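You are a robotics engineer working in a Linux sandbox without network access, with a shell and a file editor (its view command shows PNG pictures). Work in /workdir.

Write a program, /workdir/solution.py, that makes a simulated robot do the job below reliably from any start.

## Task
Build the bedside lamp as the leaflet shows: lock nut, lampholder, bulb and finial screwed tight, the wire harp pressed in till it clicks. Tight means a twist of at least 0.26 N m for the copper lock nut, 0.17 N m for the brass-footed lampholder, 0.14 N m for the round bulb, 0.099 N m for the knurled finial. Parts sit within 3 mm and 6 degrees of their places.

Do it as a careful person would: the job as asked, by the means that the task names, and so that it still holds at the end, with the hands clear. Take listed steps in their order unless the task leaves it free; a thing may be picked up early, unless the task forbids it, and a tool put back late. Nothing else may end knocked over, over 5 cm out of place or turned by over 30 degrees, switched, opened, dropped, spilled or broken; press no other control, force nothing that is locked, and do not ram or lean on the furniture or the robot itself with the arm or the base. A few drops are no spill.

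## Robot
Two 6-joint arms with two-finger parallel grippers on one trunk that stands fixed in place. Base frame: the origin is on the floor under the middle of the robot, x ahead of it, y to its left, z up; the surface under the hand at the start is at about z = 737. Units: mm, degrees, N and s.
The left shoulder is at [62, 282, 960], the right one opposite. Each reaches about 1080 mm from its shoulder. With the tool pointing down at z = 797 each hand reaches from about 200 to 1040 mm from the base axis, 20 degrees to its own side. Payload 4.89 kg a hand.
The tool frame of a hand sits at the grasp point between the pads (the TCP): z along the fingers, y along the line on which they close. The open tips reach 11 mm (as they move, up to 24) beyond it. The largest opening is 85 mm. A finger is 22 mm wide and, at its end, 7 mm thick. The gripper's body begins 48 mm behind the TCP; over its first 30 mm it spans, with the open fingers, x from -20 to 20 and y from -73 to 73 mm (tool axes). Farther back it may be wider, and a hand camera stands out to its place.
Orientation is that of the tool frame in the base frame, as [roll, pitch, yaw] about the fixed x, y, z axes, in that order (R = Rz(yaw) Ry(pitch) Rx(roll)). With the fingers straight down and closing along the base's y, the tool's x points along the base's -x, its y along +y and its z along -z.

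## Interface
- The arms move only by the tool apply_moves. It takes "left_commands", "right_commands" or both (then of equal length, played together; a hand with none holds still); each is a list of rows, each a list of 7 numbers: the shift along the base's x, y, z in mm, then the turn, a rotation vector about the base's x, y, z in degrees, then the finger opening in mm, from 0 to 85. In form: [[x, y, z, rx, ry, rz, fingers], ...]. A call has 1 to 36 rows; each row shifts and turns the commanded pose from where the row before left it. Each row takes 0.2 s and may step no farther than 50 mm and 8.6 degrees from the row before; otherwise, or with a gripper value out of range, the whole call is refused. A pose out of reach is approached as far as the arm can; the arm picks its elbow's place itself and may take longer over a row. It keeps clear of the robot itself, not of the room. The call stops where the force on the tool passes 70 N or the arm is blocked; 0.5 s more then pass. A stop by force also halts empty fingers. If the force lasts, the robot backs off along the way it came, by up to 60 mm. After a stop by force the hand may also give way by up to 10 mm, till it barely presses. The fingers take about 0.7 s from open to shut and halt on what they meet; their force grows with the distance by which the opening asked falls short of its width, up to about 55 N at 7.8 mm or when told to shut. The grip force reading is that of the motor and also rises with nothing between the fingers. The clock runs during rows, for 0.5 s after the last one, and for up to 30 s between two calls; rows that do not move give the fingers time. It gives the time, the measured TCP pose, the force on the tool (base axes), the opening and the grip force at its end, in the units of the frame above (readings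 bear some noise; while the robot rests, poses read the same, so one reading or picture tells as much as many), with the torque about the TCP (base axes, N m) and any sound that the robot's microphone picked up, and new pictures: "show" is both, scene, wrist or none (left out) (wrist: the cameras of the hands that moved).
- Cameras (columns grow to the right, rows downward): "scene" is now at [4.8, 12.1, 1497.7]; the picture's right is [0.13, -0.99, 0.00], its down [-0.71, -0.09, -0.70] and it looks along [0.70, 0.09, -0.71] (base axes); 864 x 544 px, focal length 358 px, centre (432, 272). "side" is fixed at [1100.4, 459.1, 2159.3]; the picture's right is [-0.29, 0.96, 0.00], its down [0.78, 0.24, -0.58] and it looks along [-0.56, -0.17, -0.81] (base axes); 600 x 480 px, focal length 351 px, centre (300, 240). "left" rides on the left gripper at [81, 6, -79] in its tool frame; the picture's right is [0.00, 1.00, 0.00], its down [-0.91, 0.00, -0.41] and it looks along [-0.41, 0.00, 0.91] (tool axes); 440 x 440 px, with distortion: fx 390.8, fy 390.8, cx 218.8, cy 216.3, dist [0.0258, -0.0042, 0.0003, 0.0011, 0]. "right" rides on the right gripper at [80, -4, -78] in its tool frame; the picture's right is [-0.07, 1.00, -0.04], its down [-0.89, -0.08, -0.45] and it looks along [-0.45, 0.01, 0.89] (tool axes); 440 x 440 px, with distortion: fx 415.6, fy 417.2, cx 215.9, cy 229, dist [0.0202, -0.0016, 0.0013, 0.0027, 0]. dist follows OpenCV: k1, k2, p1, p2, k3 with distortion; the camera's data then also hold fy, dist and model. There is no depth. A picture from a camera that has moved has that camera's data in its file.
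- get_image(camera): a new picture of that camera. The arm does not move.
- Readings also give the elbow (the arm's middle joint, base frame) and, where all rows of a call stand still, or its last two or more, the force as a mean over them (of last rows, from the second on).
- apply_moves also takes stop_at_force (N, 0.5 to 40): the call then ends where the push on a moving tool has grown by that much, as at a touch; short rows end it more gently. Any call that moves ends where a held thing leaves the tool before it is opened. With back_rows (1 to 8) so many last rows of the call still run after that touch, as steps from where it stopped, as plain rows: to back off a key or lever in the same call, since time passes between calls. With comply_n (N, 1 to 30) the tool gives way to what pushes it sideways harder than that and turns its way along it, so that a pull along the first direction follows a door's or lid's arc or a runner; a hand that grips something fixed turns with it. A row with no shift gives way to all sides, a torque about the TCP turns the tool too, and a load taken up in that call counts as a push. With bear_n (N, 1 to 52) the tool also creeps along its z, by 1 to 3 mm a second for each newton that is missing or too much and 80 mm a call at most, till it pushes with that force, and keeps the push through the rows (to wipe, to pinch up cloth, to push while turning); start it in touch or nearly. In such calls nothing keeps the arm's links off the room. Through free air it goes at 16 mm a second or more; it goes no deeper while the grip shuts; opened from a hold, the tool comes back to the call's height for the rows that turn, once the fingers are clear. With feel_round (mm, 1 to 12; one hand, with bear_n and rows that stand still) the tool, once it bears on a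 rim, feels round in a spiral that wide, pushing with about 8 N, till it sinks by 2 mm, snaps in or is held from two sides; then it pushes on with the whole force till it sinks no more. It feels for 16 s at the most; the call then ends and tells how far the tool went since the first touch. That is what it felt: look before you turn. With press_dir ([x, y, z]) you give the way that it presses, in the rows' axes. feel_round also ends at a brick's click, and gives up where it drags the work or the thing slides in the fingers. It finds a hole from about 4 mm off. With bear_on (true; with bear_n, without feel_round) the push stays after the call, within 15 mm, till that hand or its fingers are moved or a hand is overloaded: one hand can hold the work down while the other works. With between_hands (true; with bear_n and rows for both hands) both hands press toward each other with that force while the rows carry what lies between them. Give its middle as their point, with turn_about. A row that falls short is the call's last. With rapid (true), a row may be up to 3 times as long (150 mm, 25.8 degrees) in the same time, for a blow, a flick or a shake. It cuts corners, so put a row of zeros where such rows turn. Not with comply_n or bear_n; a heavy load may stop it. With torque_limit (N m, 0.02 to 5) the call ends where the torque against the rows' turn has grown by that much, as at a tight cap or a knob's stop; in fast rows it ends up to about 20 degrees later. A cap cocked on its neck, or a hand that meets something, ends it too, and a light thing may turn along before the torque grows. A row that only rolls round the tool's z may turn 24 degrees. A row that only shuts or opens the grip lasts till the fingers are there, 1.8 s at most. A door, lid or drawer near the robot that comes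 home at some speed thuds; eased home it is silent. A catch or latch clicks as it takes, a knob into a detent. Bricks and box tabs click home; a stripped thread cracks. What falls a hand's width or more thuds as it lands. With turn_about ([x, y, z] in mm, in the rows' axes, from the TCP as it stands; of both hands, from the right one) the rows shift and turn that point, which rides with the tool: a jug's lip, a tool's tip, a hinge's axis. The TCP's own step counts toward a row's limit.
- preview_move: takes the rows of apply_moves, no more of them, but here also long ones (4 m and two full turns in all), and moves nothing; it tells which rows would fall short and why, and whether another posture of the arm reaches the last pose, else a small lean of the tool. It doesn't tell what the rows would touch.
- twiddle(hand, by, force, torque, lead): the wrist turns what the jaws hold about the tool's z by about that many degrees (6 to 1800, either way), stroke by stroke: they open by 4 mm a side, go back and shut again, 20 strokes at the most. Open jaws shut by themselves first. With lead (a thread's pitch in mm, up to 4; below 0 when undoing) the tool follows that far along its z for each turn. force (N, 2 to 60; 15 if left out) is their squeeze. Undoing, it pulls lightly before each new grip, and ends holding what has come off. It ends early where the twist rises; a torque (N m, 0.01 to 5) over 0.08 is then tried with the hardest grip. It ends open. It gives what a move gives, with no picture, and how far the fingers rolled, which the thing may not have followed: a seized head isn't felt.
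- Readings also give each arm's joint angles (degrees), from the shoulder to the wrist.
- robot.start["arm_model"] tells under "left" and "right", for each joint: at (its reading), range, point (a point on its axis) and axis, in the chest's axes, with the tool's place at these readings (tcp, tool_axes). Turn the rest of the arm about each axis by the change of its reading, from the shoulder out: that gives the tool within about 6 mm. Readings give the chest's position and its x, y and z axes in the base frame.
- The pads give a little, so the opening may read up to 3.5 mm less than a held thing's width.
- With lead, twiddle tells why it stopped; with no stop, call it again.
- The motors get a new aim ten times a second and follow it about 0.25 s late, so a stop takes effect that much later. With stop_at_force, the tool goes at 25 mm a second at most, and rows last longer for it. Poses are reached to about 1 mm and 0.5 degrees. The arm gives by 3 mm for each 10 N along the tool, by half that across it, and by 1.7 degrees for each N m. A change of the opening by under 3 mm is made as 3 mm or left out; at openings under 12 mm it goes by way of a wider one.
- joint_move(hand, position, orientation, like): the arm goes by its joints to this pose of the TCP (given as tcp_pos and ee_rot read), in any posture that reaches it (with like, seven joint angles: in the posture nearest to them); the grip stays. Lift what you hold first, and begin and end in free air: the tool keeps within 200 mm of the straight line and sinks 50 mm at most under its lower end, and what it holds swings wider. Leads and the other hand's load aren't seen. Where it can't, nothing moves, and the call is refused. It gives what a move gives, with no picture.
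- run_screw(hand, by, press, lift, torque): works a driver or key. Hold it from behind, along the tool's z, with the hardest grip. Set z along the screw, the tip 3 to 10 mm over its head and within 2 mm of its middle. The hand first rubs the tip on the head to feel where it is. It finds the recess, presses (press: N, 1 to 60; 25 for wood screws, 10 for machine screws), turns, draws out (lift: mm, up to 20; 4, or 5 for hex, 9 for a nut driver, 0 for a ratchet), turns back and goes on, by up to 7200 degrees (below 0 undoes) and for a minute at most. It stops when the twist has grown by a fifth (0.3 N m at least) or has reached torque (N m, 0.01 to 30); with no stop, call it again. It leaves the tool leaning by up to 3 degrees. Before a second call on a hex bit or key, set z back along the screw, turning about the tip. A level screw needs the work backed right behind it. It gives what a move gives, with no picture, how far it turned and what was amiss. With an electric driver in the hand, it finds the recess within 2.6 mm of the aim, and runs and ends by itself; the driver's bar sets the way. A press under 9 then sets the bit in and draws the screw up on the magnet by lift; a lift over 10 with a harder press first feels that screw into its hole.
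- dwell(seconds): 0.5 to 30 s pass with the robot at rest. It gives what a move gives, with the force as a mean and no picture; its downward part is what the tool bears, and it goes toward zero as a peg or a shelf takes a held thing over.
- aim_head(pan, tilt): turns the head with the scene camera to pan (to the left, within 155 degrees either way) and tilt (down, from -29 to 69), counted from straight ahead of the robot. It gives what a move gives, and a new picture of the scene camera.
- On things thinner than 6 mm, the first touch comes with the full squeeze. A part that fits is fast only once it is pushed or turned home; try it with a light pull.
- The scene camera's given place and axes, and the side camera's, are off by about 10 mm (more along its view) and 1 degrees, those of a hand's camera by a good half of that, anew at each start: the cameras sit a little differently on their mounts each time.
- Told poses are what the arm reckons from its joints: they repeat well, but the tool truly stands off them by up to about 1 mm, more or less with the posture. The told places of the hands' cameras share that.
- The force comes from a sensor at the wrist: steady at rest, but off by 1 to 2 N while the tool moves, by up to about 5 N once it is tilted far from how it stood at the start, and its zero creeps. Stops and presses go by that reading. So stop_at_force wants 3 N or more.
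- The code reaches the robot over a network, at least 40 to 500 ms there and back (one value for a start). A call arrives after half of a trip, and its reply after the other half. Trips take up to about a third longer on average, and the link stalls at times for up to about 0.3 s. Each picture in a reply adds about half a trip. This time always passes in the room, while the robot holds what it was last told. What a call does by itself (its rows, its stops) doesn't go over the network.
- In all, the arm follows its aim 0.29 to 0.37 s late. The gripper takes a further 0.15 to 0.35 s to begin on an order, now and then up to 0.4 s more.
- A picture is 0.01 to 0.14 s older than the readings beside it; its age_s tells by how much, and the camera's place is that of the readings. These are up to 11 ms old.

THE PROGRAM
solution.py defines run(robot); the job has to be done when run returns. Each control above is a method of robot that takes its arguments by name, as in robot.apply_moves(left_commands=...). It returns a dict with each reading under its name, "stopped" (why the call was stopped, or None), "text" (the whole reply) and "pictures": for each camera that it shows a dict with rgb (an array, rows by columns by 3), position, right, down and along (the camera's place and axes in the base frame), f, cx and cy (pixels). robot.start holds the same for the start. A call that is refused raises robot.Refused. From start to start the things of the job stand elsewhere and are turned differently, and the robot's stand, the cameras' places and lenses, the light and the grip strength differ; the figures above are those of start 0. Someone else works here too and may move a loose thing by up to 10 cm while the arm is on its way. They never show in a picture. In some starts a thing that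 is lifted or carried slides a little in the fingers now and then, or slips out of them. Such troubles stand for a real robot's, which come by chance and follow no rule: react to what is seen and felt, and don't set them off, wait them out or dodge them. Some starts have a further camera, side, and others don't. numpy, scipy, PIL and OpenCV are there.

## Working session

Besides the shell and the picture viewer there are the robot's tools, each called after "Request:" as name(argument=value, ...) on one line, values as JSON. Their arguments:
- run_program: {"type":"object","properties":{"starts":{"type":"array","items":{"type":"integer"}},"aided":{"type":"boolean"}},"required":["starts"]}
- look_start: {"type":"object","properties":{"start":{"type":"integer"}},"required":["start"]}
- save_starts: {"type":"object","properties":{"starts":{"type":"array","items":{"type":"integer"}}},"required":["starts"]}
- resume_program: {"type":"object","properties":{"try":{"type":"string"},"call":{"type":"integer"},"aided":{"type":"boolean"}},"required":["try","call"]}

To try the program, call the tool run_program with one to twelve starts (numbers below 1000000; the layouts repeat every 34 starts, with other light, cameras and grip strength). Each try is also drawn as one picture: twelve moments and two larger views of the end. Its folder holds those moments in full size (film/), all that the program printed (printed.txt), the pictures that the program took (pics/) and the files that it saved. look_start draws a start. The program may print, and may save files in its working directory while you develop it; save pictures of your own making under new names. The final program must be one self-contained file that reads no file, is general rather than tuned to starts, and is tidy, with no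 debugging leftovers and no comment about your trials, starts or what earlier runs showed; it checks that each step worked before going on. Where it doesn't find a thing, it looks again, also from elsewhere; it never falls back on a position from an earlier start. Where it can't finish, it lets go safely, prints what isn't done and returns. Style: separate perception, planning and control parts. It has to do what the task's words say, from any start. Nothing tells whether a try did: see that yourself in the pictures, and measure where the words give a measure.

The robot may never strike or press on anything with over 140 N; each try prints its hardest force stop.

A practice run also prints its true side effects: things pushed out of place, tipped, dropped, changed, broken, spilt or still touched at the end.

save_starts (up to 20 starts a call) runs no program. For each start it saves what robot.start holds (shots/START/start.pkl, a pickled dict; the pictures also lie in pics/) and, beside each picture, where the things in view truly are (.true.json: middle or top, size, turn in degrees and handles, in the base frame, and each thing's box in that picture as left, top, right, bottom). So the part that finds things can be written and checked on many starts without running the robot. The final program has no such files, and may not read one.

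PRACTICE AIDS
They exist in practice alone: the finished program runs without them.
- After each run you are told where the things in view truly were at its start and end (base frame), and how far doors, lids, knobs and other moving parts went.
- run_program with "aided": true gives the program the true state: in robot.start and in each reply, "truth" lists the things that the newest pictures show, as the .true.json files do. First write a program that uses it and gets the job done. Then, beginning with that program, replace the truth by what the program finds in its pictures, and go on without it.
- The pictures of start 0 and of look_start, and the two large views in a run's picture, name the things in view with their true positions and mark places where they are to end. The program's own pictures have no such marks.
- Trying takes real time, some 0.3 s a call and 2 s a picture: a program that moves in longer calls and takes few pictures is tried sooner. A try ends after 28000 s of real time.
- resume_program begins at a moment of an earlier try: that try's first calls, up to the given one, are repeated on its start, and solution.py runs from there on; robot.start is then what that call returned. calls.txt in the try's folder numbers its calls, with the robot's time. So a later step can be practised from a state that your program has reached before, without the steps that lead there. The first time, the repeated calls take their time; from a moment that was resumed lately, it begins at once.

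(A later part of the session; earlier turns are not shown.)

Request:
run_program(starts=[101,102,103,104,105,106,107,108,109], aided=true)

```text
start 101: the program ran to its end; ended at 1713 s after 861 calls; force stops 0; side effects: none; picture: runs/038_start101/film.png
truly, at the start (base frame, mm): round lamp foot middle [846.0, 73.0, 820.0], turned -92.0 degrees; brass foot cup middle [729.0, -31.0, 738.0], turned 82.0 degrees; maple barrel middle [682.0, 56.0, 745.0], turned 84.0 degrees; brass ring middle [687.0, -108.0, 736.0], turned 92.0 degrees; glazed ball middle [767.0, 237.0, 753.0], turned -158.0 degrees; brass ring middle [955.0, -116.0, 736.0], turned 34.0 degrees; walnut cone middle [830.0, -159.0, 745.0], turned -156.0 degrees; black neck sleeve middle [718.0, 246.0, 739.0], turned 179.0 degrees; harp saddle middle [894.0, -271.0, 740.0], turned -14.0 degrees; linen shade middle [906.0, 270.0, 777.0], turned 166.0 degrees; copper lock nut middle [645.0, -234.0, 737.0], turned 43.0 degrees; brass-footed lampholder middle [681.0, 177.0, 747.0], turned -176.0 degrees; round bulb middle [930.0, 29.0, 749.0], turned 152.0 degrees; wire harp middle [906.0, -136.0, 799.0], turned -93.0 degrees; knurled finial middle [907.0, -47.0, 740.0], turned 24.0 degrees; lantern pane middle [682.0, 490.0, 795.0], turned -93.0 degrees
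truly, at the end (base frame, mm): round lamp foot middle [704.0, 37.0, 820.0], turned -95.0 degrees; brass foot cup middle [704.0, 37.0, 758.0], turned 95.0 degrees; maple barrel middle [705.0, 36.0, 777.0], turned 81.0 degrees; glazed ball middle [703.0, 37.0, 818.0], turned -130.0 degrees; walnut cone middle [704.0, 37.0, 857.0], turned -130.0 degrees; harp saddle middle [704.0, 37.0, 890.0], turned 25.0 degrees; linen shade middle [704.0, 38.0, 964.0], turned 81.0 degrees; brass-footed lampholder middle [704.0, 37.0, 921.0], turned 62.0 degrees; round bulb middle [704.0, 37.0, 956.0], turned 159.0 degrees; wire harp middle [704.0, 37.0, 948.0], turned -155.0 degrees; knurled finial middle [704.0, 37.0, 1016.0], turned -135.0 degrees; copper roof middle [539.0, 502.0, 764.0], turned -87.0 degrees; lantern pane middle [682.0, 490.0, 795.0], turned -93.0 degrees; lantern pane middle [729.0, 487.0, 795.0], turned -93.0 degrees; lantern pane middle [765.0, 485.0, 795.0], turned -93.0 degrees; roof ball middle [669.0, 626.0, 747.0], turned 33.0 degrees
Snag: the harp does not go in.
The nut is tight at 0.50 N m.
The lampholder is tight at 0.51 N m.
The bulb is tight at 0.53 N m.
The finial is tight at 0.26 N m.
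The lamp is built.
calls 861 clock 1713 cpu 211

start 102: the program ran to its end; ended at 1609 s after 751 calls; force stops 0; side effects: none; picture: runs/038_start102/film.png
truly, at the start (base frame, mm): round lamp foot middle [778.0, 100.0, 835.0], turned 86.0 degrees; brass foot cup middle [619.0, -221.0, 743.0], turned 57.0 degrees; maple barrel middle [641.0, 57.0, 752.0], turned -99.0 degrees; brass ring middle [747.0, -101.0, 741.0], turned 122.0 degrees; glazed ball middle [655.0, 266.0, 760.0], turned -64.0 degrees; brass ring middle [660.0, 127.0, 741.0], turned 11.0 degrees; walnut cone middle [665.0, -36.0, 751.0], turned -102.0 degrees; black neck sleeve middle [649.0, 356.0, 744.0], turned -26.0 degrees; harp saddle middle [776.0, -280.0, 746.0], turned -11.0 degrees; linen shade middle [811.0, 295.0, 787.0], turned 29.0 degrees; copper lock nut middle [905.0, 64.0, 742.0], turned 171.0 degrees; brass-footed lampholder middle [694.0, -239.0, 753.0], turned 137.0 degrees; round bulb middle [806.0, -118.0, 755.0], turned -120.0 degrees; wire harp middle [872.0, -143.0, 811.0], turned -95.0 degrees; knurled finial middle [810.0, -216.0, 745.0], turned 173.0 degrees; lantern pane middle [666.0, 487.0, 801.0], turned -95.0 degrees
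truly, at the end (base frame, mm): round lamp foot middle [737.0, 95.0, 835.0], turned 83.0 degrees; brass foot cup middle [738.0, 96.0, 766.0], turned 83.0 degrees; maple barrel middle [738.0, 96.0, 787.0], turned -86.0 degrees; brass ring middle [738.0, 95.0, 858.0], turned 145.0 degrees; glazed ball middle [737.0, 96.0, 832.0], turned -82.0 degrees; brass ring middle [738.0, 96.0, 805.0], turned 7.0 degrees; walnut cone middle [737.0, 95.0, 876.0], turned -90.0 degrees; harp saddle middle [738.0, 95.0, 912.0], turned 25.0 degrees; linen shade middle [738.0, 95.0, 994.0], turned 114.0 degrees; brass-footed lampholder middle [737.0, 95.0, 946.0], turned 68.0 degrees; round bulb middle [737.0, 95.0, 985.0], turned -107.0 degrees; wire harp middle [738.0, 95.0, 976.0], turned -154.0 degrees; knurled finial middle [738.0, 95.0, 1052.0], turned 176.0 degrees; copper roof middle [537.0, 483.0, 771.0], turned -120.0 degrees; lantern pane middle [666.0, 487.0, 801.0], turned -95.0 degrees; lantern pane middle [714.0, 483.0, 801.0], turned -95.0 degrees
Snag: the ring is not where it was.
The nut is tight at 0.53 N m.
The lampholder is tight at 0.65 N m.
The bulb is tight at 0.61 N m.
The finial is tight at 0.27 N m.
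The lamp is built.
calls 751 clock 1609 cpu 196

start 103: the program ran to its end; ended at 1856 s after 1000 calls; force stops 0; side effects: none; picture: runs/038_start103/film.png
truly, at the start (base frame, mm): round lamp foot middle [702.0, 97.0, 827.0], turned 20.0 degrees; brass foot cup middle [957.0, -176.0, 740.0], turned 145.0 degrees; maple barrel middle [639.0, 277.0, 748.0], turned 173.0 degrees; brass ring middle [975.0, -110.0, 738.0], turned 153.0 degrees; glazed ball middle [703.0, 241.0, 756.0], turned 162.0 degrees; brass ring middle [857.0, 26.0, 738.0], turned -90.0 degrees; walnut cone middle [730.0, -259.0, 747.0], turned 8.0 degrees; black neck sleeve middle [637.0, -200.0, 741.0], turned 56.0 degrees; harp saddle middle [800.0, -217.0, 742.0], turned 100.0 degrees; linen shade middle [916.0, 186.0, 781.0], turned 174.0 degrees; copper lock nut middle [866.0, 313.0, 739.0], turned 45.0 degrees; brass-footed lampholder middle [965.0, -1.0, 750.0], turned 136.0 degrees; round bulb middle [846.0, -81.0, 751.0], turned -20.0 degrees; wire harp middle [884.0, -151.0, 804.0], turned -93.0 degrees; knurled finial middle [761.0, -188.0, 742.0], turned 133.0 degrees; lantern pane middle [657.0, 475.0, 802.0], turned -93.0 degrees
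truly, at the end (base frame, mm): round lamp foot middle [703.0, 97.0, 827.0], turned 17.0 degrees; brass foot cup middle [703.0, 97.0, 762.0], turned 157.0 degrees; maple barrel middle [703.0, 98.0, 781.0], turned -159.0 degrees; brass ring middle [703.0, 97.0, 850.0], turned 103.0 degrees; glazed ball middle [703.0, 97.0, 824.0], turned -171.0 degrees; brass ring middle [703.0, 97.0, 799.0], turned -78.0 degrees; walnut cone middle [703.0, 97.0, 867.0], turned -10.0 degrees; black neck sleeve middle [703.0, 97.0, 886.0], turned 66.0 degrees; harp saddle middle [703.0, 97.0, 901.0], turned -154.0 degrees; linen shade middle [916.0, 186.0, 781.0], turned 174.0 degrees; copper lock nut middle [703.0, 97.0, 907.0], turned -82.0 degrees; brass-footed lampholder middle [703.0, 97.0, 934.0], turned -99.0 degrees; round bulb middle [703.0, 97.0, 978.0], turned -76.0 degrees; wire harp middle [884.0, -151.0, 804.0], turned -93.0 degrees; knurled finial middle [761.0, -188.0, 742.0], turned 133.0 degrees; lantern pane middle [657.0, 475.0, 802.0], turned -93.0 degrees
Snag: the cup is not where it was.
The nut is tight at 0.51 N m.
The lampholder is tight at 0.67 N m.
Snag: stopped in row 1 (left hand): the held thing left the tool; the commanded pose is now the measured one.
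Snag: stopped in row 1 (left hand): the held thing left the tool; the commanded pose is now the measured one.
Snag: stopped in row 1 (left hand): the held thing left the tool; the commanded pose is now the measured one.
Snag: stopped in row 2 (left hand): the held thing left the tool; the commanded pose is now the measured one.
Snag: stopped in row 1 (left hand): the held thing left the tool; the commanded pose is now the measured one.
Snag: stopped in row 1 (left hand): the held thing left the tool; the commanded pose is now the measured one.
Snag: stopped in row 1 (left hand): the held thing left the tool; the commanded pose is now the measured one.
Snag: stopped in row 1 (left hand): the held thing left the tool; the commanded pose is now the measured one.
Snag: stopped in row 1 (left hand): the held thing left the tool; the commanded pose is now the measured one.
Snag: stopped in row 1 (left hand): the held thing left the tool; the commanded pose is now the measured one.
Snag: stopped in row 1 (left hand): the held thing left the tool; the commanded pose is now the measured one.
Snag: stopped in row 2 (left hand): the held thing left the tool; the commanded pose is now the measured one.
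Not done: bulb, harp, shade, finial.
calls 1000 clock 1856 cpu 209

start 104: the program ran to its end; ended at 1691 s after 770 calls; force stops 0; side effects: none; picture: runs/038_start104/film.png
truly, at the start (base frame, mm): round lamp foot middle [817.0, 133.0, 836.0], turned -107.0 degrees; brass foot cup middle [734.0, 333.0, 753.0], turned -26.0 degrees; maple barrel middle [780.0, 0.0, 760.0], turned 97.0 degrees; brass ring middle [698.0, 147.0, 751.0], turned 102.0 degrees; glazed ball middle [642.0, 406.0, 768.0], turned 174.0 degrees; brass ring middle [675.0, 69.0, 751.0], turned -105.0 degrees; walnut cone middle [618.0, -74.0, 759.0], turned 149.0 degrees; black neck sleeve middle [751.0, -209.0, 754.0], turned -46.0 degrees; harp saddle middle [911.0, 90.0, 755.0], turned -92.0 degrees; linen shade middle [883.0, 328.0, 792.0], turned 163.0 degrees; copper lock nut middle [684.0, -8.0, 752.0], turned -75.0 degrees; brass-footed lampholder middle [917.0, 188.0, 762.0], turned 102.0 degrees; round bulb middle [760.0, 32.0, 766.0], turned 173.0 degrees; wire harp middle [883.0, -56.0, 814.0], turned -91.0 degrees; knurled finial middle [810.0, -179.0, 754.0], turned 29.0 degrees; lantern pane middle [642.0, 562.0, 806.0], turned -91.0 degrees
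truly, at the end (base frame, mm): round lamp foot middle [719.0, 250.0, 836.0], turned -115.0 degrees; brass foot cup middle [718.0, 251.0, 773.0], turned 57.0 degrees; maple barrel middle [719.0, 250.0, 792.0], turned 74.0 degrees; glazed ball middle [719.0, 250.0, 833.0], turned 107.0 degrees; walnut cone middle [719.0, 250.0, 873.0], turned 172.0 degrees; linen shade middle [719.0, 249.0, 980.0], turned 127.0 degrees; brass-footed lampholder middle [719.0, 250.0, 937.0], turned 62.0 degrees; round bulb middle [719.0, 250.0, 972.0], turned 117.0 degrees; wire harp middle [719.0, 250.0, 964.0], turned 37.0 degrees; knurled finial middle [719.0, 250.0, 1033.0], turned -136.0 degrees; lantern pane middle [642.0, 562.0, 806.0], turned -91.0 degrees; copper roof middle [501.0, 575.0, 776.0], turned -123.0 degrees; lantern pane middle [686.0, 561.0, 806.0], turned -91.0 degrees; lantern pane middle [720.0, 560.0, 806.0], turned -91.0 degrees; roof ball middle [588.0, 682.0, 760.0], turned 111.0 degrees; lantern pane middle [764.0, 559.0, 806.0], turned -91.0 degrees
Snag: the fingers did not close on the cup.
Snag: the cup is not where it was.
The nut is tight at 0.51 N m.
The lampholder is tight at 0.48 N m.
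The bulb is tight at 0.50 N m.
The finial is tight at 0.26 N m.
The lamp is built.
calls 770 clock 1691 cpu 205

start 105: the program ran to its end; ended at 1533 s after 726 calls; force stops 0; side effects: none; picture: runs/038_start105/film.png
truly, at the start (base frame, mm): round lamp foot middle [794.0, 122.0, 843.0], turned -176.0 degrees; brass foot cup middle [622.0, -219.0, 754.0], turned -17.0 degrees; maple barrel middle [901.0, -23.0, 762.0], turned 141.0 degrees; brass ring middle [678.0, 194.0, 752.0], turned 137.0 degrees; glazed ball middle [738.0, -36.0, 770.0], turned 165.0 degrees; brass ring middle [645.0, 53.0, 752.0], turned -77.0 degrees; walnut cone middle [604.0, -89.0, 761.0], turned -97.0 degrees; black neck sleeve middle [925.0, -119.0, 755.0], turned 28.0 degrees; harp saddle middle [686.0, -87.0, 756.0], turned 104.0 degrees; linen shade middle [787.0, 322.0, 796.0], turned 7.0 degrees; copper lock nut middle [667.0, 367.0, 753.0], turned -141.0 degrees; brass-footed lampholder middle [930.0, 201.0, 763.0], turned 12.0 degrees; round bulb middle [643.0, -43.0, 765.0], turned -110.0 degrees; wire harp middle [865.0, -94.0, 819.0], turned -92.0 degrees; knurled finial middle [741.0, -158.0, 755.0], turned 7.0 degrees; lantern pane middle [633.0, 526.0, 807.0], turned -92.0 degrees
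truly, at the end (base frame, mm): round lamp foot middle [745.0, 106.0, 843.0], turned 178.0 degrees; brass foot cup middle [745.0, 106.0, 776.0], turned -23.0 degrees; maple barrel middle [746.0, 106.0, 796.0], turned -150.0 degrees; brass ring middle [746.0, 105.0, 814.0], turned -167.0 degrees; glazed ball middle [745.0, 105.0, 840.0], turned 174.0 degrees; brass ring middle [746.0, 106.0, 866.0], turned -84.0 degrees; walnut cone middle [745.0, 105.0, 883.0], turned -119.0 degrees; black neck sleeve middle [746.0, 105.0, 903.0], turned -54.0 degrees; harp saddle middle [745.0, 105.0, 918.0], turned -157.0 degrees; linen shade middle [745.0, 105.0, 999.0], turned 111.0 degrees; brass-footed lampholder middle [745.0, 106.0, 952.0], turned 164.0 degrees; round bulb middle [745.0, 106.0, 990.0], turned 147.0 degrees; wire harp middle [745.0, 105.0, 981.0], turned -158.0 degrees; knurled finial middle [745.0, 105.0, 1055.0], turned -17.0 degrees; lantern pane middle [633.0, 526.0, 807.0], turned -92.0 degrees; copper roof middle [498.0, 512.0, 781.0], turned -73.0 degrees
The nut is tight at 0.50 N m.
The lampholder is tight at 0.51 N m.
The bulb is tight at 0.50 N m.
The finial is tight at 0.26 N m.
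The lamp is built.
calls 726 clock 1533 cpu 171

start 106: the program ran to its end; ended at 2176 s after 915 calls; force stops 0; side effects: none; picture: runs/038_start106/film.png
truly, at the start (base frame, mm): round lamp foot middle [913.0, 104.0, 834.0], turned 41.0 degrees; brass foot cup middle [990.0, -161.0, 749.0], turned -166.0 degrees; maple barrel middle [693.0, 192.0, 757.0], turned -48.0 degrees; brass ring middle [735.0, 280.0, 748.0], turned -10.0 degrees; glazed ball middle [740.0, 81.0, 765.0], turned 130.0 degrees; brass ring middle [735.0, 7.0, 748.0], turned 141.0 degrees; walnut cone middle [679.0, 293.0, 756.0], turned 170.0 degrees; black neck sleeve middle [742.0, 334.0, 750.0], turned -171.0 degrees; harp saddle middle [662.0, 30.0, 751.0], turned -88.0 degrees; linen shade middle [895.0, 289.0, 789.0], turned -85.0 degrees; copper lock nut middle [692.0, -94.0, 749.0], turned -60.0 degrees; brass-footed lampholder middle [836.0, -252.0, 758.0], turned -156.0 degrees; round bulb middle [717.0, -199.0, 760.0], turned -97.0 degrees; wire harp middle [901.0, -89.0, 812.0], turned -94.0 degrees; knurled finial middle [791.0, -176.0, 751.0], turned -55.0 degrees; copper roof middle [563.0, 539.0, 775.0], turned -116.0 degrees
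truly, at the end (base frame, mm): round lamp foot middle [748.0, 165.0, 834.0], turned 36.0 degrees; brass foot cup middle [748.0, 166.0, 770.0], turned 144.0 degrees; maple barrel middle [748.0, 165.0, 789.0], turned -24.0 degrees; brass ring middle [748.0, 166.0, 855.0], turned 15.0 degrees; glazed ball middle [748.0, 166.0, 831.0], turned 142.0 degrees; brass ring middle [747.0, 166.0, 806.0], turned 134.0 degrees; walnut cone middle [747.0, 166.0, 871.0], turned 166.0 degrees; harp saddle middle [748.0, 166.0, 904.0], turned 24.0 degrees; linen shade middle [749.0, 165.0, 980.0], turned -128.0 degrees; copper lock nut middle [748.0, 165.0, 910.0], turned 160.0 degrees; brass-footed lampholder middle [748.0, 165.0, 936.0], turned -104.0 degrees; round bulb middle [748.0, 165.0, 973.0], turned -21.0 degrees; wire harp middle [748.0, 166.0, 964.0], turned 25.0 degrees; knurled finial middle [748.0, 166.0, 1034.0], turned 164.0 degrees; copper roof middle [563.0, 539.0, 775.0], turned -116.0 degrees; lantern pane middle [683.0, 539.0, 808.0], turned -94.0 degrees
The nut is tight at 0.49 N m.
The lampholder is tight at 0.56 N m.
Snag: the bulb has not met its thread.
The bulb is tight at 0.57 N m.
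Snag: the harp does not go in.
The finial is tight at 0.27 N m.
The lamp is built.
calls 915 clock 2176 cpu 189

start 107: the program ran to its end; ended at 1730 s after 802 calls; force stops 0; side effects: none; picture: runs/038_start107/film.png
truly, at the start (base frame, mm): round lamp foot middle [841.0, 68.0, 836.0], turned -79.0 degrees; brass foot cup middle [695.0, 213.0, 752.0], turned 81.0 degrees; maple barrel middle [694.0, 47.0, 760.0], turned -79.0 degrees; brass ring middle [764.0, -67.0, 750.0], turned -157.0 degrees; glazed ball middle [684.0, 329.0, 767.0], turned -34.0 degrees; brass ring middle [751.0, 178.0, 750.0], turned 101.0 degrees; walnut cone middle [786.0, 254.0, 759.0], turned -12.0 degrees; black neck sleeve middle [902.0, -247.0, 753.0], turned -179.0 degrees; harp saddle middle [771.0, -258.0, 754.0], turned 60.0 degrees; linen shade middle [928.0, 253.0, 792.0], turned -155.0 degrees; copper lock nut middle [797.0, 370.0, 751.0], turned -180.0 degrees; brass-footed lampholder middle [828.0, -30.0, 761.0], turned 175.0 degrees; round bulb middle [793.0, -161.0, 763.0], turned -3.0 degrees; wire harp middle [915.0, -98.0, 814.0], turned -91.0 degrees; knurled finial middle [962.0, -31.0, 754.0], turned -132.0 degrees; lantern pane middle [661.0, 517.0, 812.0], turned -91.0 degrees
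truly, at the end (base frame, mm): round lamp foot middle [727.0, 76.0, 836.0], turned -87.0 degrees; brass foot cup middle [727.0, 77.0, 773.0], turned 100.0 degrees; maple barrel middle [727.0, 76.0, 792.0], turned -160.0 degrees; glazed ball middle [727.0, 76.0, 834.0], turned -41.0 degrees; walnut cone middle [726.0, 77.0, 874.0], turned -54.0 degrees; black neck sleeve middle [727.0, 77.0, 893.0], turned 143.0 degrees; harp saddle middle [727.0, 77.0, 908.0], turned 22.0 degrees; linen shade middle [728.0, 76.0, 984.0], turned -131.0 degrees; brass-footed lampholder middle [727.0, 76.0, 940.0], turned 148.0 degrees; round bulb middle [727.0, 76.0, 976.0], turned -138.0 degrees; wire harp middle [727.0, 77.0, 967.0], turned -159.0 degrees; knurled finial middle [727.0, 77.0, 1037.0], turned 115.0 degrees; copper roof middle [543.0, 499.0, 778.0], turned -114.0 degrees; lantern pane middle [661.0, 517.0, 812.0], turned -91.0 degrees; lantern pane middle [710.0, 516.0, 812.0], turned -91.0 degrees; lantern pane middle [748.0, 516.0, 812.0], turned -91.0 degrees
The nut is tight at 0.54 N m.
The lampholder is tight at 0.52 N m.
The bulb is tight at 0.41 N m.
Snag: the right hand has no free way.
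Snag: the right hand has no free way.
The finial is tight at 0.27 N m.
The lamp is built.
calls 802 clock 1730 cpu 197

start 108: the program ran to its end; ended at 1648 s after 734 calls; force stops 0; side effects: none; picture: runs/038_start108/film.png
truly, at the start (base frame, mm): round lamp foot middle [858.0, 23.0, 837.0], turned 11.0 degrees; brass foot cup middle [758.0, 199.0, 754.0], turned 33.0 degrees; maple barrel middle [678.0, -36.0, 762.0], turned 23.0 degrees; brass ring middle [652.0, 327.0, 752.0], turned 124.0 degrees; glazed ball middle [789.0, -73.0, 769.0], turned 149.0 degrees; brass ring middle [645.0, 112.0, 752.0], turned 122.0 degrees; walnut cone middle [672.0, 25.0, 761.0], turned -88.0 degrees; black neck sleeve middle [704.0, 175.0, 755.0], turned -115.0 degrees; harp saddle middle [663.0, -186.0, 756.0], turned 52.0 degrees; linen shade middle [917.0, 207.0, 793.0], turned 81.0 degrees; copper lock nut middle [806.0, -168.0, 753.0], turned 72.0 degrees; brass-footed lampholder middle [829.0, 311.0, 763.0], turned 169.0 degrees; round bulb middle [928.0, -221.0, 765.0], turned 160.0 degrees; wire harp middle [894.0, -130.0, 816.0], turned -92.0 degrees; knurled finial middle [755.0, 93.0, 756.0], turned 12.0 degrees; lantern pane middle [656.0, 492.0, 813.0], turned -92.0 degrees
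truly, at the end (base frame, mm): round lamp foot middle [687.0, -18.0, 837.0], turned 5.0 degrees; brass foot cup middle [688.0, -19.0, 775.0], turned 14.0 degrees; maple barrel middle [688.0, -18.0, 793.0], turned -101.0 degrees; glazed ball middle [687.0, -18.0, 835.0], turned 145.0 degrees; walnut cone middle [687.0, -18.0, 875.0], turned -101.0 degrees; black neck sleeve middle [688.0, -18.0, 894.0], turned -136.0 degrees; harp saddle middle [687.0, -18.0, 908.0], turned 24.0 degrees; linen shade middle [687.0, -18.0, 983.0], turned 52.0 degrees; brass-footed lampholder middle [687.0, -18.0, 939.0], turned 107.0 degrees; round bulb middle [687.0, -18.0, 975.0], turned 113.0 degrees; wire harp middle [687.0, -18.0, 966.0], turned -156.0 degrees; knurled finial middle [687.0, -18.0, 1036.0], turned -90.0 degrees; lantern pane middle [656.0, 492.0, 813.0], turned -92.0 degrees; copper roof middle [539.0, 499.0, 780.0], turned -75.0 degrees; lantern pane middle [704.0, 490.0, 813.0], turned -92.0 degrees; roof ball middle [539.0, 617.0, 763.0], turned 75.0 degrees
The nut is tight at 0.52 N m.
The lampholder is tight at 0.54 N m.
The bulb is tight at 0.55 N m.
The finial is tight at 0.26 N m.
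The lamp is built.
calls 734 clock 1648 cpu 187

start 109: the program ran to its end; ended at 1572 s after 709 calls; force stops 0; side effects: none; picture: runs/038_start109/film.png
truly, at the start (base frame, mm): round lamp foot middle [816.0, 127.0, 840.0], turned -71.0 degrees; brass foot cup middle [838.0, 257.0, 755.0], turned -12.0 degrees; maple barrel middle [631.0, 28.0, 762.0], turned 45.0 degrees; brass ring middle [753.0, -9.0, 753.0], turned 110.0 degrees; glazed ball middle [601.0, 287.0, 770.0], turned -98.0 degrees; brass ring middle [903.0, 164.0, 753.0], turned -155.0 degrees; walnut cone middle [601.0, 365.0, 761.0], turned -147.0 degrees; black neck sleeve middle [740.0, 250.0, 756.0], turned -82.0 degrees; harp saddle middle [937.0, -175.0, 757.0], turned 156.0 degrees; linen shade middle [793.0, 389.0, 795.0], turned -110.0 degrees; copper lock nut middle [683.0, 244.0, 754.0], turned -163.0 degrees; brass-footed lampholder middle [672.0, 439.0, 764.0], turned 44.0 degrees; round bulb middle [761.0, -85.0, 765.0], turned 58.0 degrees; wire harp middle [874.0, -21.0, 817.0], turned -86.0 degrees; knurled finial middle [815.0, 0.0, 756.0], turned 71.0 degrees; lantern pane middle [576.0, 572.0, 810.0], turned -86.0 degrees
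truly, at the end (base frame, mm): round lamp foot middle [725.0, 113.0, 840.0], turned -75.0 degrees; brass foot cup middle [724.0, 112.0, 776.0], turned 105.0 degrees; maple barrel middle [725.0, 113.0, 795.0], turned 40.0 degrees; glazed ball middle [724.0, 112.0, 837.0], turned -118.0 degrees; walnut cone middle [725.0, 113.0, 878.0], turned -166.0 degrees; harp saddle middle [724.0, 112.0, 912.0], turned -158.0 degrees; linen shade middle [724.0, 112.0, 989.0], turned -136.0 degrees; brass-footed lampholder middle [725.0, 113.0, 944.0], turned -153.0 degrees; round bulb middle [725.0, 113.0, 981.0], turned -152.0 degrees; wire harp middle [724.0, 112.0, 972.0], turned -158.0 degrees; knurled finial middle [724.0, 112.0, 1043.0], turned 97.0 degrees; lantern pane middle [576.0, 572.0, 810.0], turned -86.0 degrees; lantern pane middle [622.0, 575.0, 810.0], turned -86.0 degrees; copper roof middle [460.0, 580.0, 779.0], turned -83.0 degrees; lantern pane middle [658.0, 578.0, 810.0], turned -86.0 degrees; lantern pane middle [704.0, 581.0, 810.0], turned -86.0 degrees
The nut is tight at 0.49 N m.
The lampholder is tight at 0.60 N m.
The bulb is tight at 0.42 N m.
The finial is tight at 0.26 N m.
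The lamp is built.
calls 709 clock 1572 cpu 194
```

```bash
cd /workdir && ls runs | tail -12 && wc -l src/*.py && grep -n "SNAG\|heard\|=====" runs/038_start103/log.txt | cut -c1-200 | head -60
```

```text
037_start97
037_start98
037_start99
038_start101
038_start102
038_start103
038_start104
038_start105
038_start106
038_start107
038_start108
038_start109
   136 src/00_head.py
   384 src/10_models.py
   869 src/20_perception.py
   613 src/30_planning.py
   364 src/40_control.py
   532 src/50_job.py
  2898 total
95:55 123 > build =========== cup
129:74 182 !!SNAG in take the cup is not where it was
130:74 182 > build =========== cup
194:113 263 > build =========== barrel
234:138 320 > build =========== ring
295:183 400 > build =========== ball
339:212 455 > build =========== ring
374:232 496 > build =========== cone
409:252 537 > build =========== sleeve
444:272 576 > build =========== saddle
477:290 628 > build =========== nut
610:397 860 > build =========== lampholder
760:510 1075 > build =========== bulb
821:550 1149 !!SNAG in centre_by_touch stopped in row 1 (left hand): the held thing left the tool; the commanded pose is now the measured one
836:559 1163 > build =========== bulb
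859:575 1190 !!SNAG in centre_by_touch stopped in row 1 (left hand): the held thing left the tool; the commanded pose is now the measured one
920:623 1261 > build =========== bulb
943:639 1287 !!SNAG in centre_by_touch stopped in row 1 (left hand): the held thing left the tool; the commanded pose is now the measured one
958:648 1301 > build =========== bulb
983:666 1329 !!SNAG in centre_by_touch stopped in row 2 (left hand): the held thing left the tool; the commanded pose is now the measured one
998:675 1343 > build =========== bulb
1022:692 1371 !!SNAG in centre_by_touch stopped in row 1 (left hand): the held thing left the tool; the commanded pose is now the measured one
1082:739 1440 > build =========== bulb
1105:755 1467 !!SNAG in centre_by_touch stopped in row 1 (left hand): the held thing left the tool; the commanded pose is now the measured one
1120:764 1481 > build =========== bulb
1143:780 1508 !!SNAG in centre_by_touch stopped in row 1 (left hand): the held thing left the tool; the commanded pose is now the measured one
1158:789 1521 > build =========== bulb
1186:810 1555 !!SNAG in centre_by_touch stopped in row 1 (left hand): the held thing left the tool; the commanded pose is now the measured one
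1247:858 1627 > build =========== bulb
1275:879 1661 !!SNAG in centre_by_touch stopped in row 1 (left hand): the held thing left the tool; the commanded pose is now the measured one
1290:888 1677 > build =========== bulb
1318:909 1711 !!SNAG in centre_by_touch stopped in row 1 (left hand): the held thing left the tool; the commanded pose is now the measured one
1333:918 1726 > build =========== bulb
1356:934 1753 !!SNAG in centre_by_touch stopped in row 1 (left hand): the held thing left the tool; the commanded pose is now the measured one
1415:980 1821 > build =========== bulb
1439:997 1848 !!SNAG in centre_by_touch stopped in row 2 (left hand): the held thing left the tool; the commanded pose is now the measured one
```

```bash
cd /workdir && cat src/40_control.py
```

```text
# ======================================================================================
# Control
# ======================================================================================

TOUCH = 4  # the push at which a careful move stops
FIRM_PUSH = 58  # the most that is tried on a catch
START_TURN = 100  # by how much a part is turned on to its thread before it is let go
SPIRAL = [np.zeros(3)] + [heading(yaw) * radius for radius, count in ((1.6, 6), (3.2, 10))
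                          for yaw in np.arange(count) * 360 / count]


class Snag(Exception):
    """Something did not go as planned; the job looks again and retries."""


class Bump(Snag):
    """An arm ran into something unforeseen."""


class Arm:
    """One arm with its gripper and its camera."""

    MOST_ROWS = 36

    def __init__(self, robot, readings, hand):
        self.robot, self.readings, self.hand = robot, readings, hand
        self.camera = Camera()
        self.aim = self.pose  # the pose asked for; the tool stands off it by what it presses with
        self.fingers = WIDE_OPEN  # the opening asked for
        self.grasp = None  # how it holds what it carries
        self.zero = np.zeros(3)  # what the force read while the tool last touched nothing

    def _read(self, name):
        return np.array(self.readings[f'{self.hand}_{name}'], float)

    @property
    def pose(self):
        return Pose(self._read('tcp_pos'), Rotation.from_euler('xyz', self._read('ee_rot'), degrees=True).as_matrix())

    @property
    def opening(self):
        return float(np.clip(self._read('grip_width'), 0, WIDE_OPEN))

    @property
    def force(self):
        return self._read('contact_force') - self.zero

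    @property
    def twist(self):
        return self._read('wrist_torque')[2]

    @property
    def load(self):
        """What it carries, in the base frame."""
        return self.grasp and self.grasp.held.at(self.pose @ self.grasp.held.pose)

    @property
    def catch(self):
        """Whether the harp's catch was last heard to be 'shut' or 'open'; None before it is first pressed."""
        return self.readings.get('catch')

    @catch.setter
    def catch(self, state):
        self.readings['catch'] = state

    def listen(self):
        for sound in re.findall(r'snap|click|pop', ' '.join(re.findall(r'heard.*', self.readings['text']))):
            self.catch = self.catch and ('open' if sound == 'pop' else 'shut')

    def look(self):
        picture = self.robot.get_image(camera=self.hand)['pictures'][self.hand]
        return View(picture, self.camera, self.pose, self.opening, self.load)

    def play(self, path, **limits):
        """Steps through the poses, a row each; tells whether one of the limits stopped it."""
        for chunk in itertools.batched(path, self.MOST_ROWS):
            rows = []
            for pose in chunk:
                step = np.round(np.r_[pose.p - self.aim.p, turn_vector(pose.R @ self.aim.R.T), self.fingers], 1)
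                self.aim = Pose(self.aim.p + step[:3], turn(step[3:6]) @ self.aim.R)
                rows.append(step.tolist())
            try:
                self.readings.update(self.robot.apply_moves(**{f'{self.hand}_commands': rows}, **limits))
                self.listen()
                reason = self.readings['stopped'] or ('out of reach' in self.readings['text'] and 'out of reach')
            except self.robot.Refused as refusal:
                reason = f'a move was refused ({refusal})'
            if reason:
                self.aim = self.pose
                if 'asked' in reason and limits:
                    return True
                raise (Bump if 'its limit' in reason or 'blocked' in reason else Snag)(reason)
        return False

    def rest(self):
        """Stands still for a moment, for steady readings."""
        self.play([self.aim] * 3)

    def tare(self):
        """Takes the present force as that of a free tool."""
        self.rest()
        self.zero = self._read('contact_force')

    def set_fingers(self, opening):
        self.fingers = float(np.clip(opening, 0, WIDE_OPEN))
        self.play([self.aim])

    @property
    def empty(self):
        return self.opening < self.fingers + 1.4

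    def holds(self, grasp):
        return not self.empty and (grasp.nudges or abs(self.opening - grasp.width) < 2.5 + 0.06 * grasp.width)

    def follow(self, legs, pace=1.0):
        """Runs along the legs through free air, easing into and out of each."""
        path = []
        for leg in legs:
            count = int(np.ceil(leg.steps((25 if leg.plumb else 42) * pace, 8 * pace)))
            speeds = np.r_[0.3, 0.7, np.ones(max(count - 2, 0)), 0.7, 0.3, 0]
            path += [leg.at(share) for share in np.cumsum(speeds) / speeds.sum()]
        self.play(path)
        if length(self.pose.p - self.aim.p) > 8:
            if length(self.force) > 3 * TOUCH:
                self.play(path[::-1][:6])
                raise Bump('the hand met something on its way')
            self.aim = self.pose
            raise Snag('the arm fell short of a pose')
        self.settle(path[-1])

    def settle(self, goal):
        """Makes a short move through free air, and corrects it if the tool ends off the goal."""
        for last in (False, True):
            leg = Leg(self.aim, goal)
            if leg.steps(0.2, 0.2) > 1:
                self.play([*map(leg.at, np.linspace(0, 1, int(leg.steps(6, 4)) + 2)[1:]), goal])
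            if last or Leg(self.pose, goal).steps(1.1, 1.0) < 1:
                break
            self.aim = self.pose

    def shift(self, way):
        """Moves the aim, whether or not the tool is free to follow."""
        self.play([self.aim.shifted(way * share) for share in (*np.linspace(0, 1, int(length(way) / 4) + 2)[1:], 1, 1)])

    def feel(self, goal, slowly=4, force=TOUCH):
        """Moves straight to the goal, the last stretch slowly; tells whether it touched something first."""
        leg = Leg(self.aim, goal)
        distance = max(length(goal.p - leg.start.p), 0.1)
        marks = np.r_[np.arange(0, distance - slowly, 4.5), np.arange(max(distance - slowly, 0), distance, 1), distance]
        return self.play([*map(leg.at, marks[1:] / distance), goal], stop_at_force=force)

    def give(self, force):
        """The shift of the aim that adds this force to what the tool exerts, by the arm's springiness."""
        axis = self.pose.axis
        return 0.17 * (force + axis * (axis @ force))

    def ease(self):
        """Yields to what the hand holds till next to no force is left."""
        for _ in range(5):
            if length(self.force) < 1.8:
                break
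            self.shift(1.1 * self.give(self.force))

    def roll(self, angle, rate, pitch=0.0, aside=0.0, **limits):
        """Turns clockwise, seen from above, by at most `rate` a row, sinking by the pitch for each turn.

        The axis is the tool's own, or lies so far aside along the pads.
        """
        start = self.aim
        return self.play([start.turned(turn(-Z * done), start(X * aside)).shifted(-Z * pitch * done / 360)
                          for done in np.linspace(0, angle, int(abs(angle) / rate) + 2)[1:]], **limits)

    @property
    def wound(self):
        return wound(self.hand, self.pose)

    def close_on(self, grasp):
        """Comes down on a part from where it hovers and grips it."""
        self.settle(Pose(np.r_[grasp.tool.p[:2], self.aim.p[2]], grasp.tool.R))
        touched, short = self.feel(grasp.tool), self.pose.p[2] - grasp.tool.p[2]
        if touched or short > 3.5:
            self.shift(self.pose.p - self.aim.p + Z * 2)
            if short > 2.5:
                raise Snag(f'the hand met something above the {grasp.thing.kind.name}')
        else:
            self.settle(grasp.tool)
        if grasp.by_stud and grasp.thing.lying:
            self.seek_hub(grasp)
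        self.set_fingers(grasp.width - grasp.thing.kind.squeeze)
        if not grasp.nudges and not self.holds(grasp):
            self.set_fingers(grasp.opening)
            raise Snag(f'the fingers did not close on the {grasp.thing.kind.name}')
        self.grasp = grasp

    def seek_hub(self, grasp):
        """Feels for the table beside a lying harp's short stud, and slides along this till the hub is met."""
        self.set_fingers(grasp.width + 5)
        self.feel(self.aim.shifted(-Z * 5), slowly=5)
        self.shift(Z * 1.2)
        self.shift(-level(grasp.thing.pose.axis) * 7)

    def let_go(self):
        """Opens the fingers; if one of them is under the part, draws them back so that the hand is free to rise."""
        grasp, self.grasp = self.grasp, None
        self.set_fingers(grasp.opening)
        slant = abs(self.pose.R[2, 1])
        if slant > 0.25:
            self.settle(self.aim.shifted(-self.pose.axis * 40 * slant))


def enter(arm, mouth, depth):
    """Feeds the held part in by this depth from where it meets its counterpart, feeling round if it must."""
    arm.tare()
    for offset in SPIRAL:
        tool = arm.grasp.tool_for(mouth.shifted(offset))
        arm.settle(tool.shifted(Z * 3))
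        if not arm.feel(tool.shifted(-Z * depth), slowly=depth + 3) or arm.pose.p[2] < tool.p[2] - 0.7 * depth:
            return
        if arm.pose.p[2] > tool.p[2] + 2.5:
            mouth = mouth.shifted(Z * 1.5)
        arm.shift(Z * 3)
    raise Snag(f'the {arm.grasp.held.kind.name} does not go in')


def lower(arm, height):
    """Lowers the held part to this height, yielding where it binds; tells whether it came to rest."""
    stalls = 0
    while stalls < 7:
        before = arm.pose.p[2]
        if not arm.feel(arm.aim.shifted(Z * (height - 2.5 - arm.load.pose.p[2])), slowly=7):
            return False
        stalls += arm.pose.p[2] > before - 3
        if arm.load.pose.p[2] < height + 2 + min(stalls, 2):
            break
        arm.shift(-Z)
        binding = level(arm.force)
        arm.shift(Z + arm.give(binding) + 0.4 * unit(binding))
    return True


def press_till_click(arm, depth, most):
    """Presses straight down, ever harder, till the harp's catch shuts; by this depth and force at the most."""
    arm.catch, lowest = arm.catch or 'open', arm.pose.p[2] - depth
    for _ in range(45):
        if arm.catch == 'shut' or arm.force[2] > most or arm.pose.p[2] < lowest:
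            break
        arm.shift(arm.give(0.5 * level(arm.force) - Z * 5) if arm.force[2] > 3 else -Z * 1.4)
    arm.shift(arm.give(arm.force))
    if arm.catch != 'shut':
        raise Snag('the harp did not click')


def keep_harp_in(arm, grasp):
    """If the harp has popped out under the finial, lets go of that and presses on the shade's hub till it clicks."""
    if arm.catch == 'open':
        arm.set_fingers(grasp.width + 3.5)
        arm.tare()
        start = arm.pose
        arm.feel(start.shifted(-Z * 12), slowly=12)
        press_till_click(arm, 5, FIRM_PUSH / 2)
        arm.shift(start.p - arm.aim.p)


def loosen(arm, grasp):
    """Opens the fingers just enough to turn round a part on the lamp."""
    keep_harp_in(arm, grasp)
    arm.set_fingers(grasp.width + 7)


def resists_pull(arm):
    """Whether the held part is fast on its thread: it withstands a light pull, or has drawn the harp off its catch."""
    arm.ease()
    for _ in range(2):
        if arm.catch != 'open':
            arm.shift(Z * 1.3)
        if arm.force[2] < -2.2 or arm.catch == 'open':
            arm.ease()
            return True
    return False


def start_thread(arm, mouth, thread):
    """Sets the held part on its thread and turns it under a light, straight push, till it holds."""
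    for offset in SPIRAL[:7]:
        tool = arm.grasp.tool_for(mouth.shifted(offset))
        arm.settle(tool.shifted(Z * 4))
        arm.tare()
        if not arm.feel(tool.shifted(-Z * 8), slowly=12):
            break
        aside = level(arm.load.pose.p - arm.pose.p) @ arm.pose.R[:, 0]
        for _ in range(4):
            arm.shift(arm.give(arm.force - Z * 3))
            arm.roll(START_TURN / 4, 8, thread.pitch, aside)
        if resists_pull(arm):
            return keep_harp_in(arm, arm.grasp)
        arm.shift(Z * 2)
        arm.roll(-START_TURN, 8)
    raise Snag(f'the thread does not take the {arm.grasp.held.kind.name}')


def centre_by_touch(arm, grasp):
    """Closes on a part of the lamp from two sides in turn, and each time yields till the lamp stands free."""
    for angle in (90, 0):
        loosen(arm, grasp)
        arm.roll(angle - ROLL_LIMIT - arm.wound, 23)
        arm.tare()
        arm.set_fingers(grasp.width - 4)
        arm.rest()
        arm.ease()


def tighten(arm, grasp, thread):
    """Turns a seated part on in small steps till it is well tight; returns the twist that two steps in a row reached.

    The hand leans on the lamp meanwhile, harder if the foot turns along, and leaves off if the pads slide down.
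    No torque limit is used here, as the wrist turns back a little after such a stop.
    """
    loosen(arm, grasp)
    arm.roll(min(0, ROLL_LIMIT - 110 - arm.wound), 23)
    arm.rest()
    free, height, lean, twists, reached, stalls = arm.twist, arm.pose.p[2], thread.lean, [0], 0, 0
    arm.set_fingers(grasp.width - (6 if grasp.thing.kind.rolls else WIDE_OPEN))
    arm.shift(-Z * lean)
    while reached < 1.4 * thread.tight + 0.12 and len(twists) * thread.nudge < (100 if reached > 0.06 else 30):
        arm.roll(thread.nudge, 4)
        twists.append(arm.twist - free)
        stalls = 0 if min(twists[-2:]) > reached or reached < 0.15 else stalls + 1
        reached = max(reached, min(twists[-2:]))
        if arm.pose.p[2] < height - 2.3 or (stalls > 8 and reached > 1.6 * thread.tight):
            break
        if stalls > 4 and lean == thread.lean:
            lean += 3
            arm.shift(-Z * 3)
    arm.shift(Z * lean)
    return reached


def screw_down(arm, grasp, thread, expected):
    """Screws a part down stroke by stroke, slowly from two thirds of the expected turn on; returns the twist reached.

    If the pads slip before that is well over what is asked, a smaller margin will do after each new grip.
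    """
    centre_by_touch(arm, grasp)
    turned, reached, margin = 0, 0, 1.3
    for _ in range(int(expected / (2 * ROLL_LIMIT)) + 12):
        loosen(arm, grasp)
        arm.roll(-ROLL_LIMIT - arm.wound, 23)
        arm.set_fingers(grasp.width - 4)
        if not arm.holds(grasp):
            raise Snag(f'the {grasp.thing.kind.name} is not between the fingers')
        pitch = thread.pitch * (turned < expected)
        quick = np.clip(0.67 * expected - turned, 0, 2 * ROLL_LIMIT)
        seated = any(arm.roll(angle, rate, pitch, torque_limit=0.08)
                     for angle, rate in ((quick, 23), (2 * ROLL_LIMIT - quick, 8)) if angle > 1)
        turned += arm.wound + ROLL_LIMIT
        twist = tighten(arm, grasp, thread) if seated else 0
        reached = max(reached, twist)
        if reached > margin * thread.tight and twist > 0.06:
            keep_harp_in(arm, grasp)
            return reached
        margin = max(margin - 0.1 * (twist > 0.06), 1.03)
    raise Snag(f'the {grasp.thing.kind.name} does not get tight')
```

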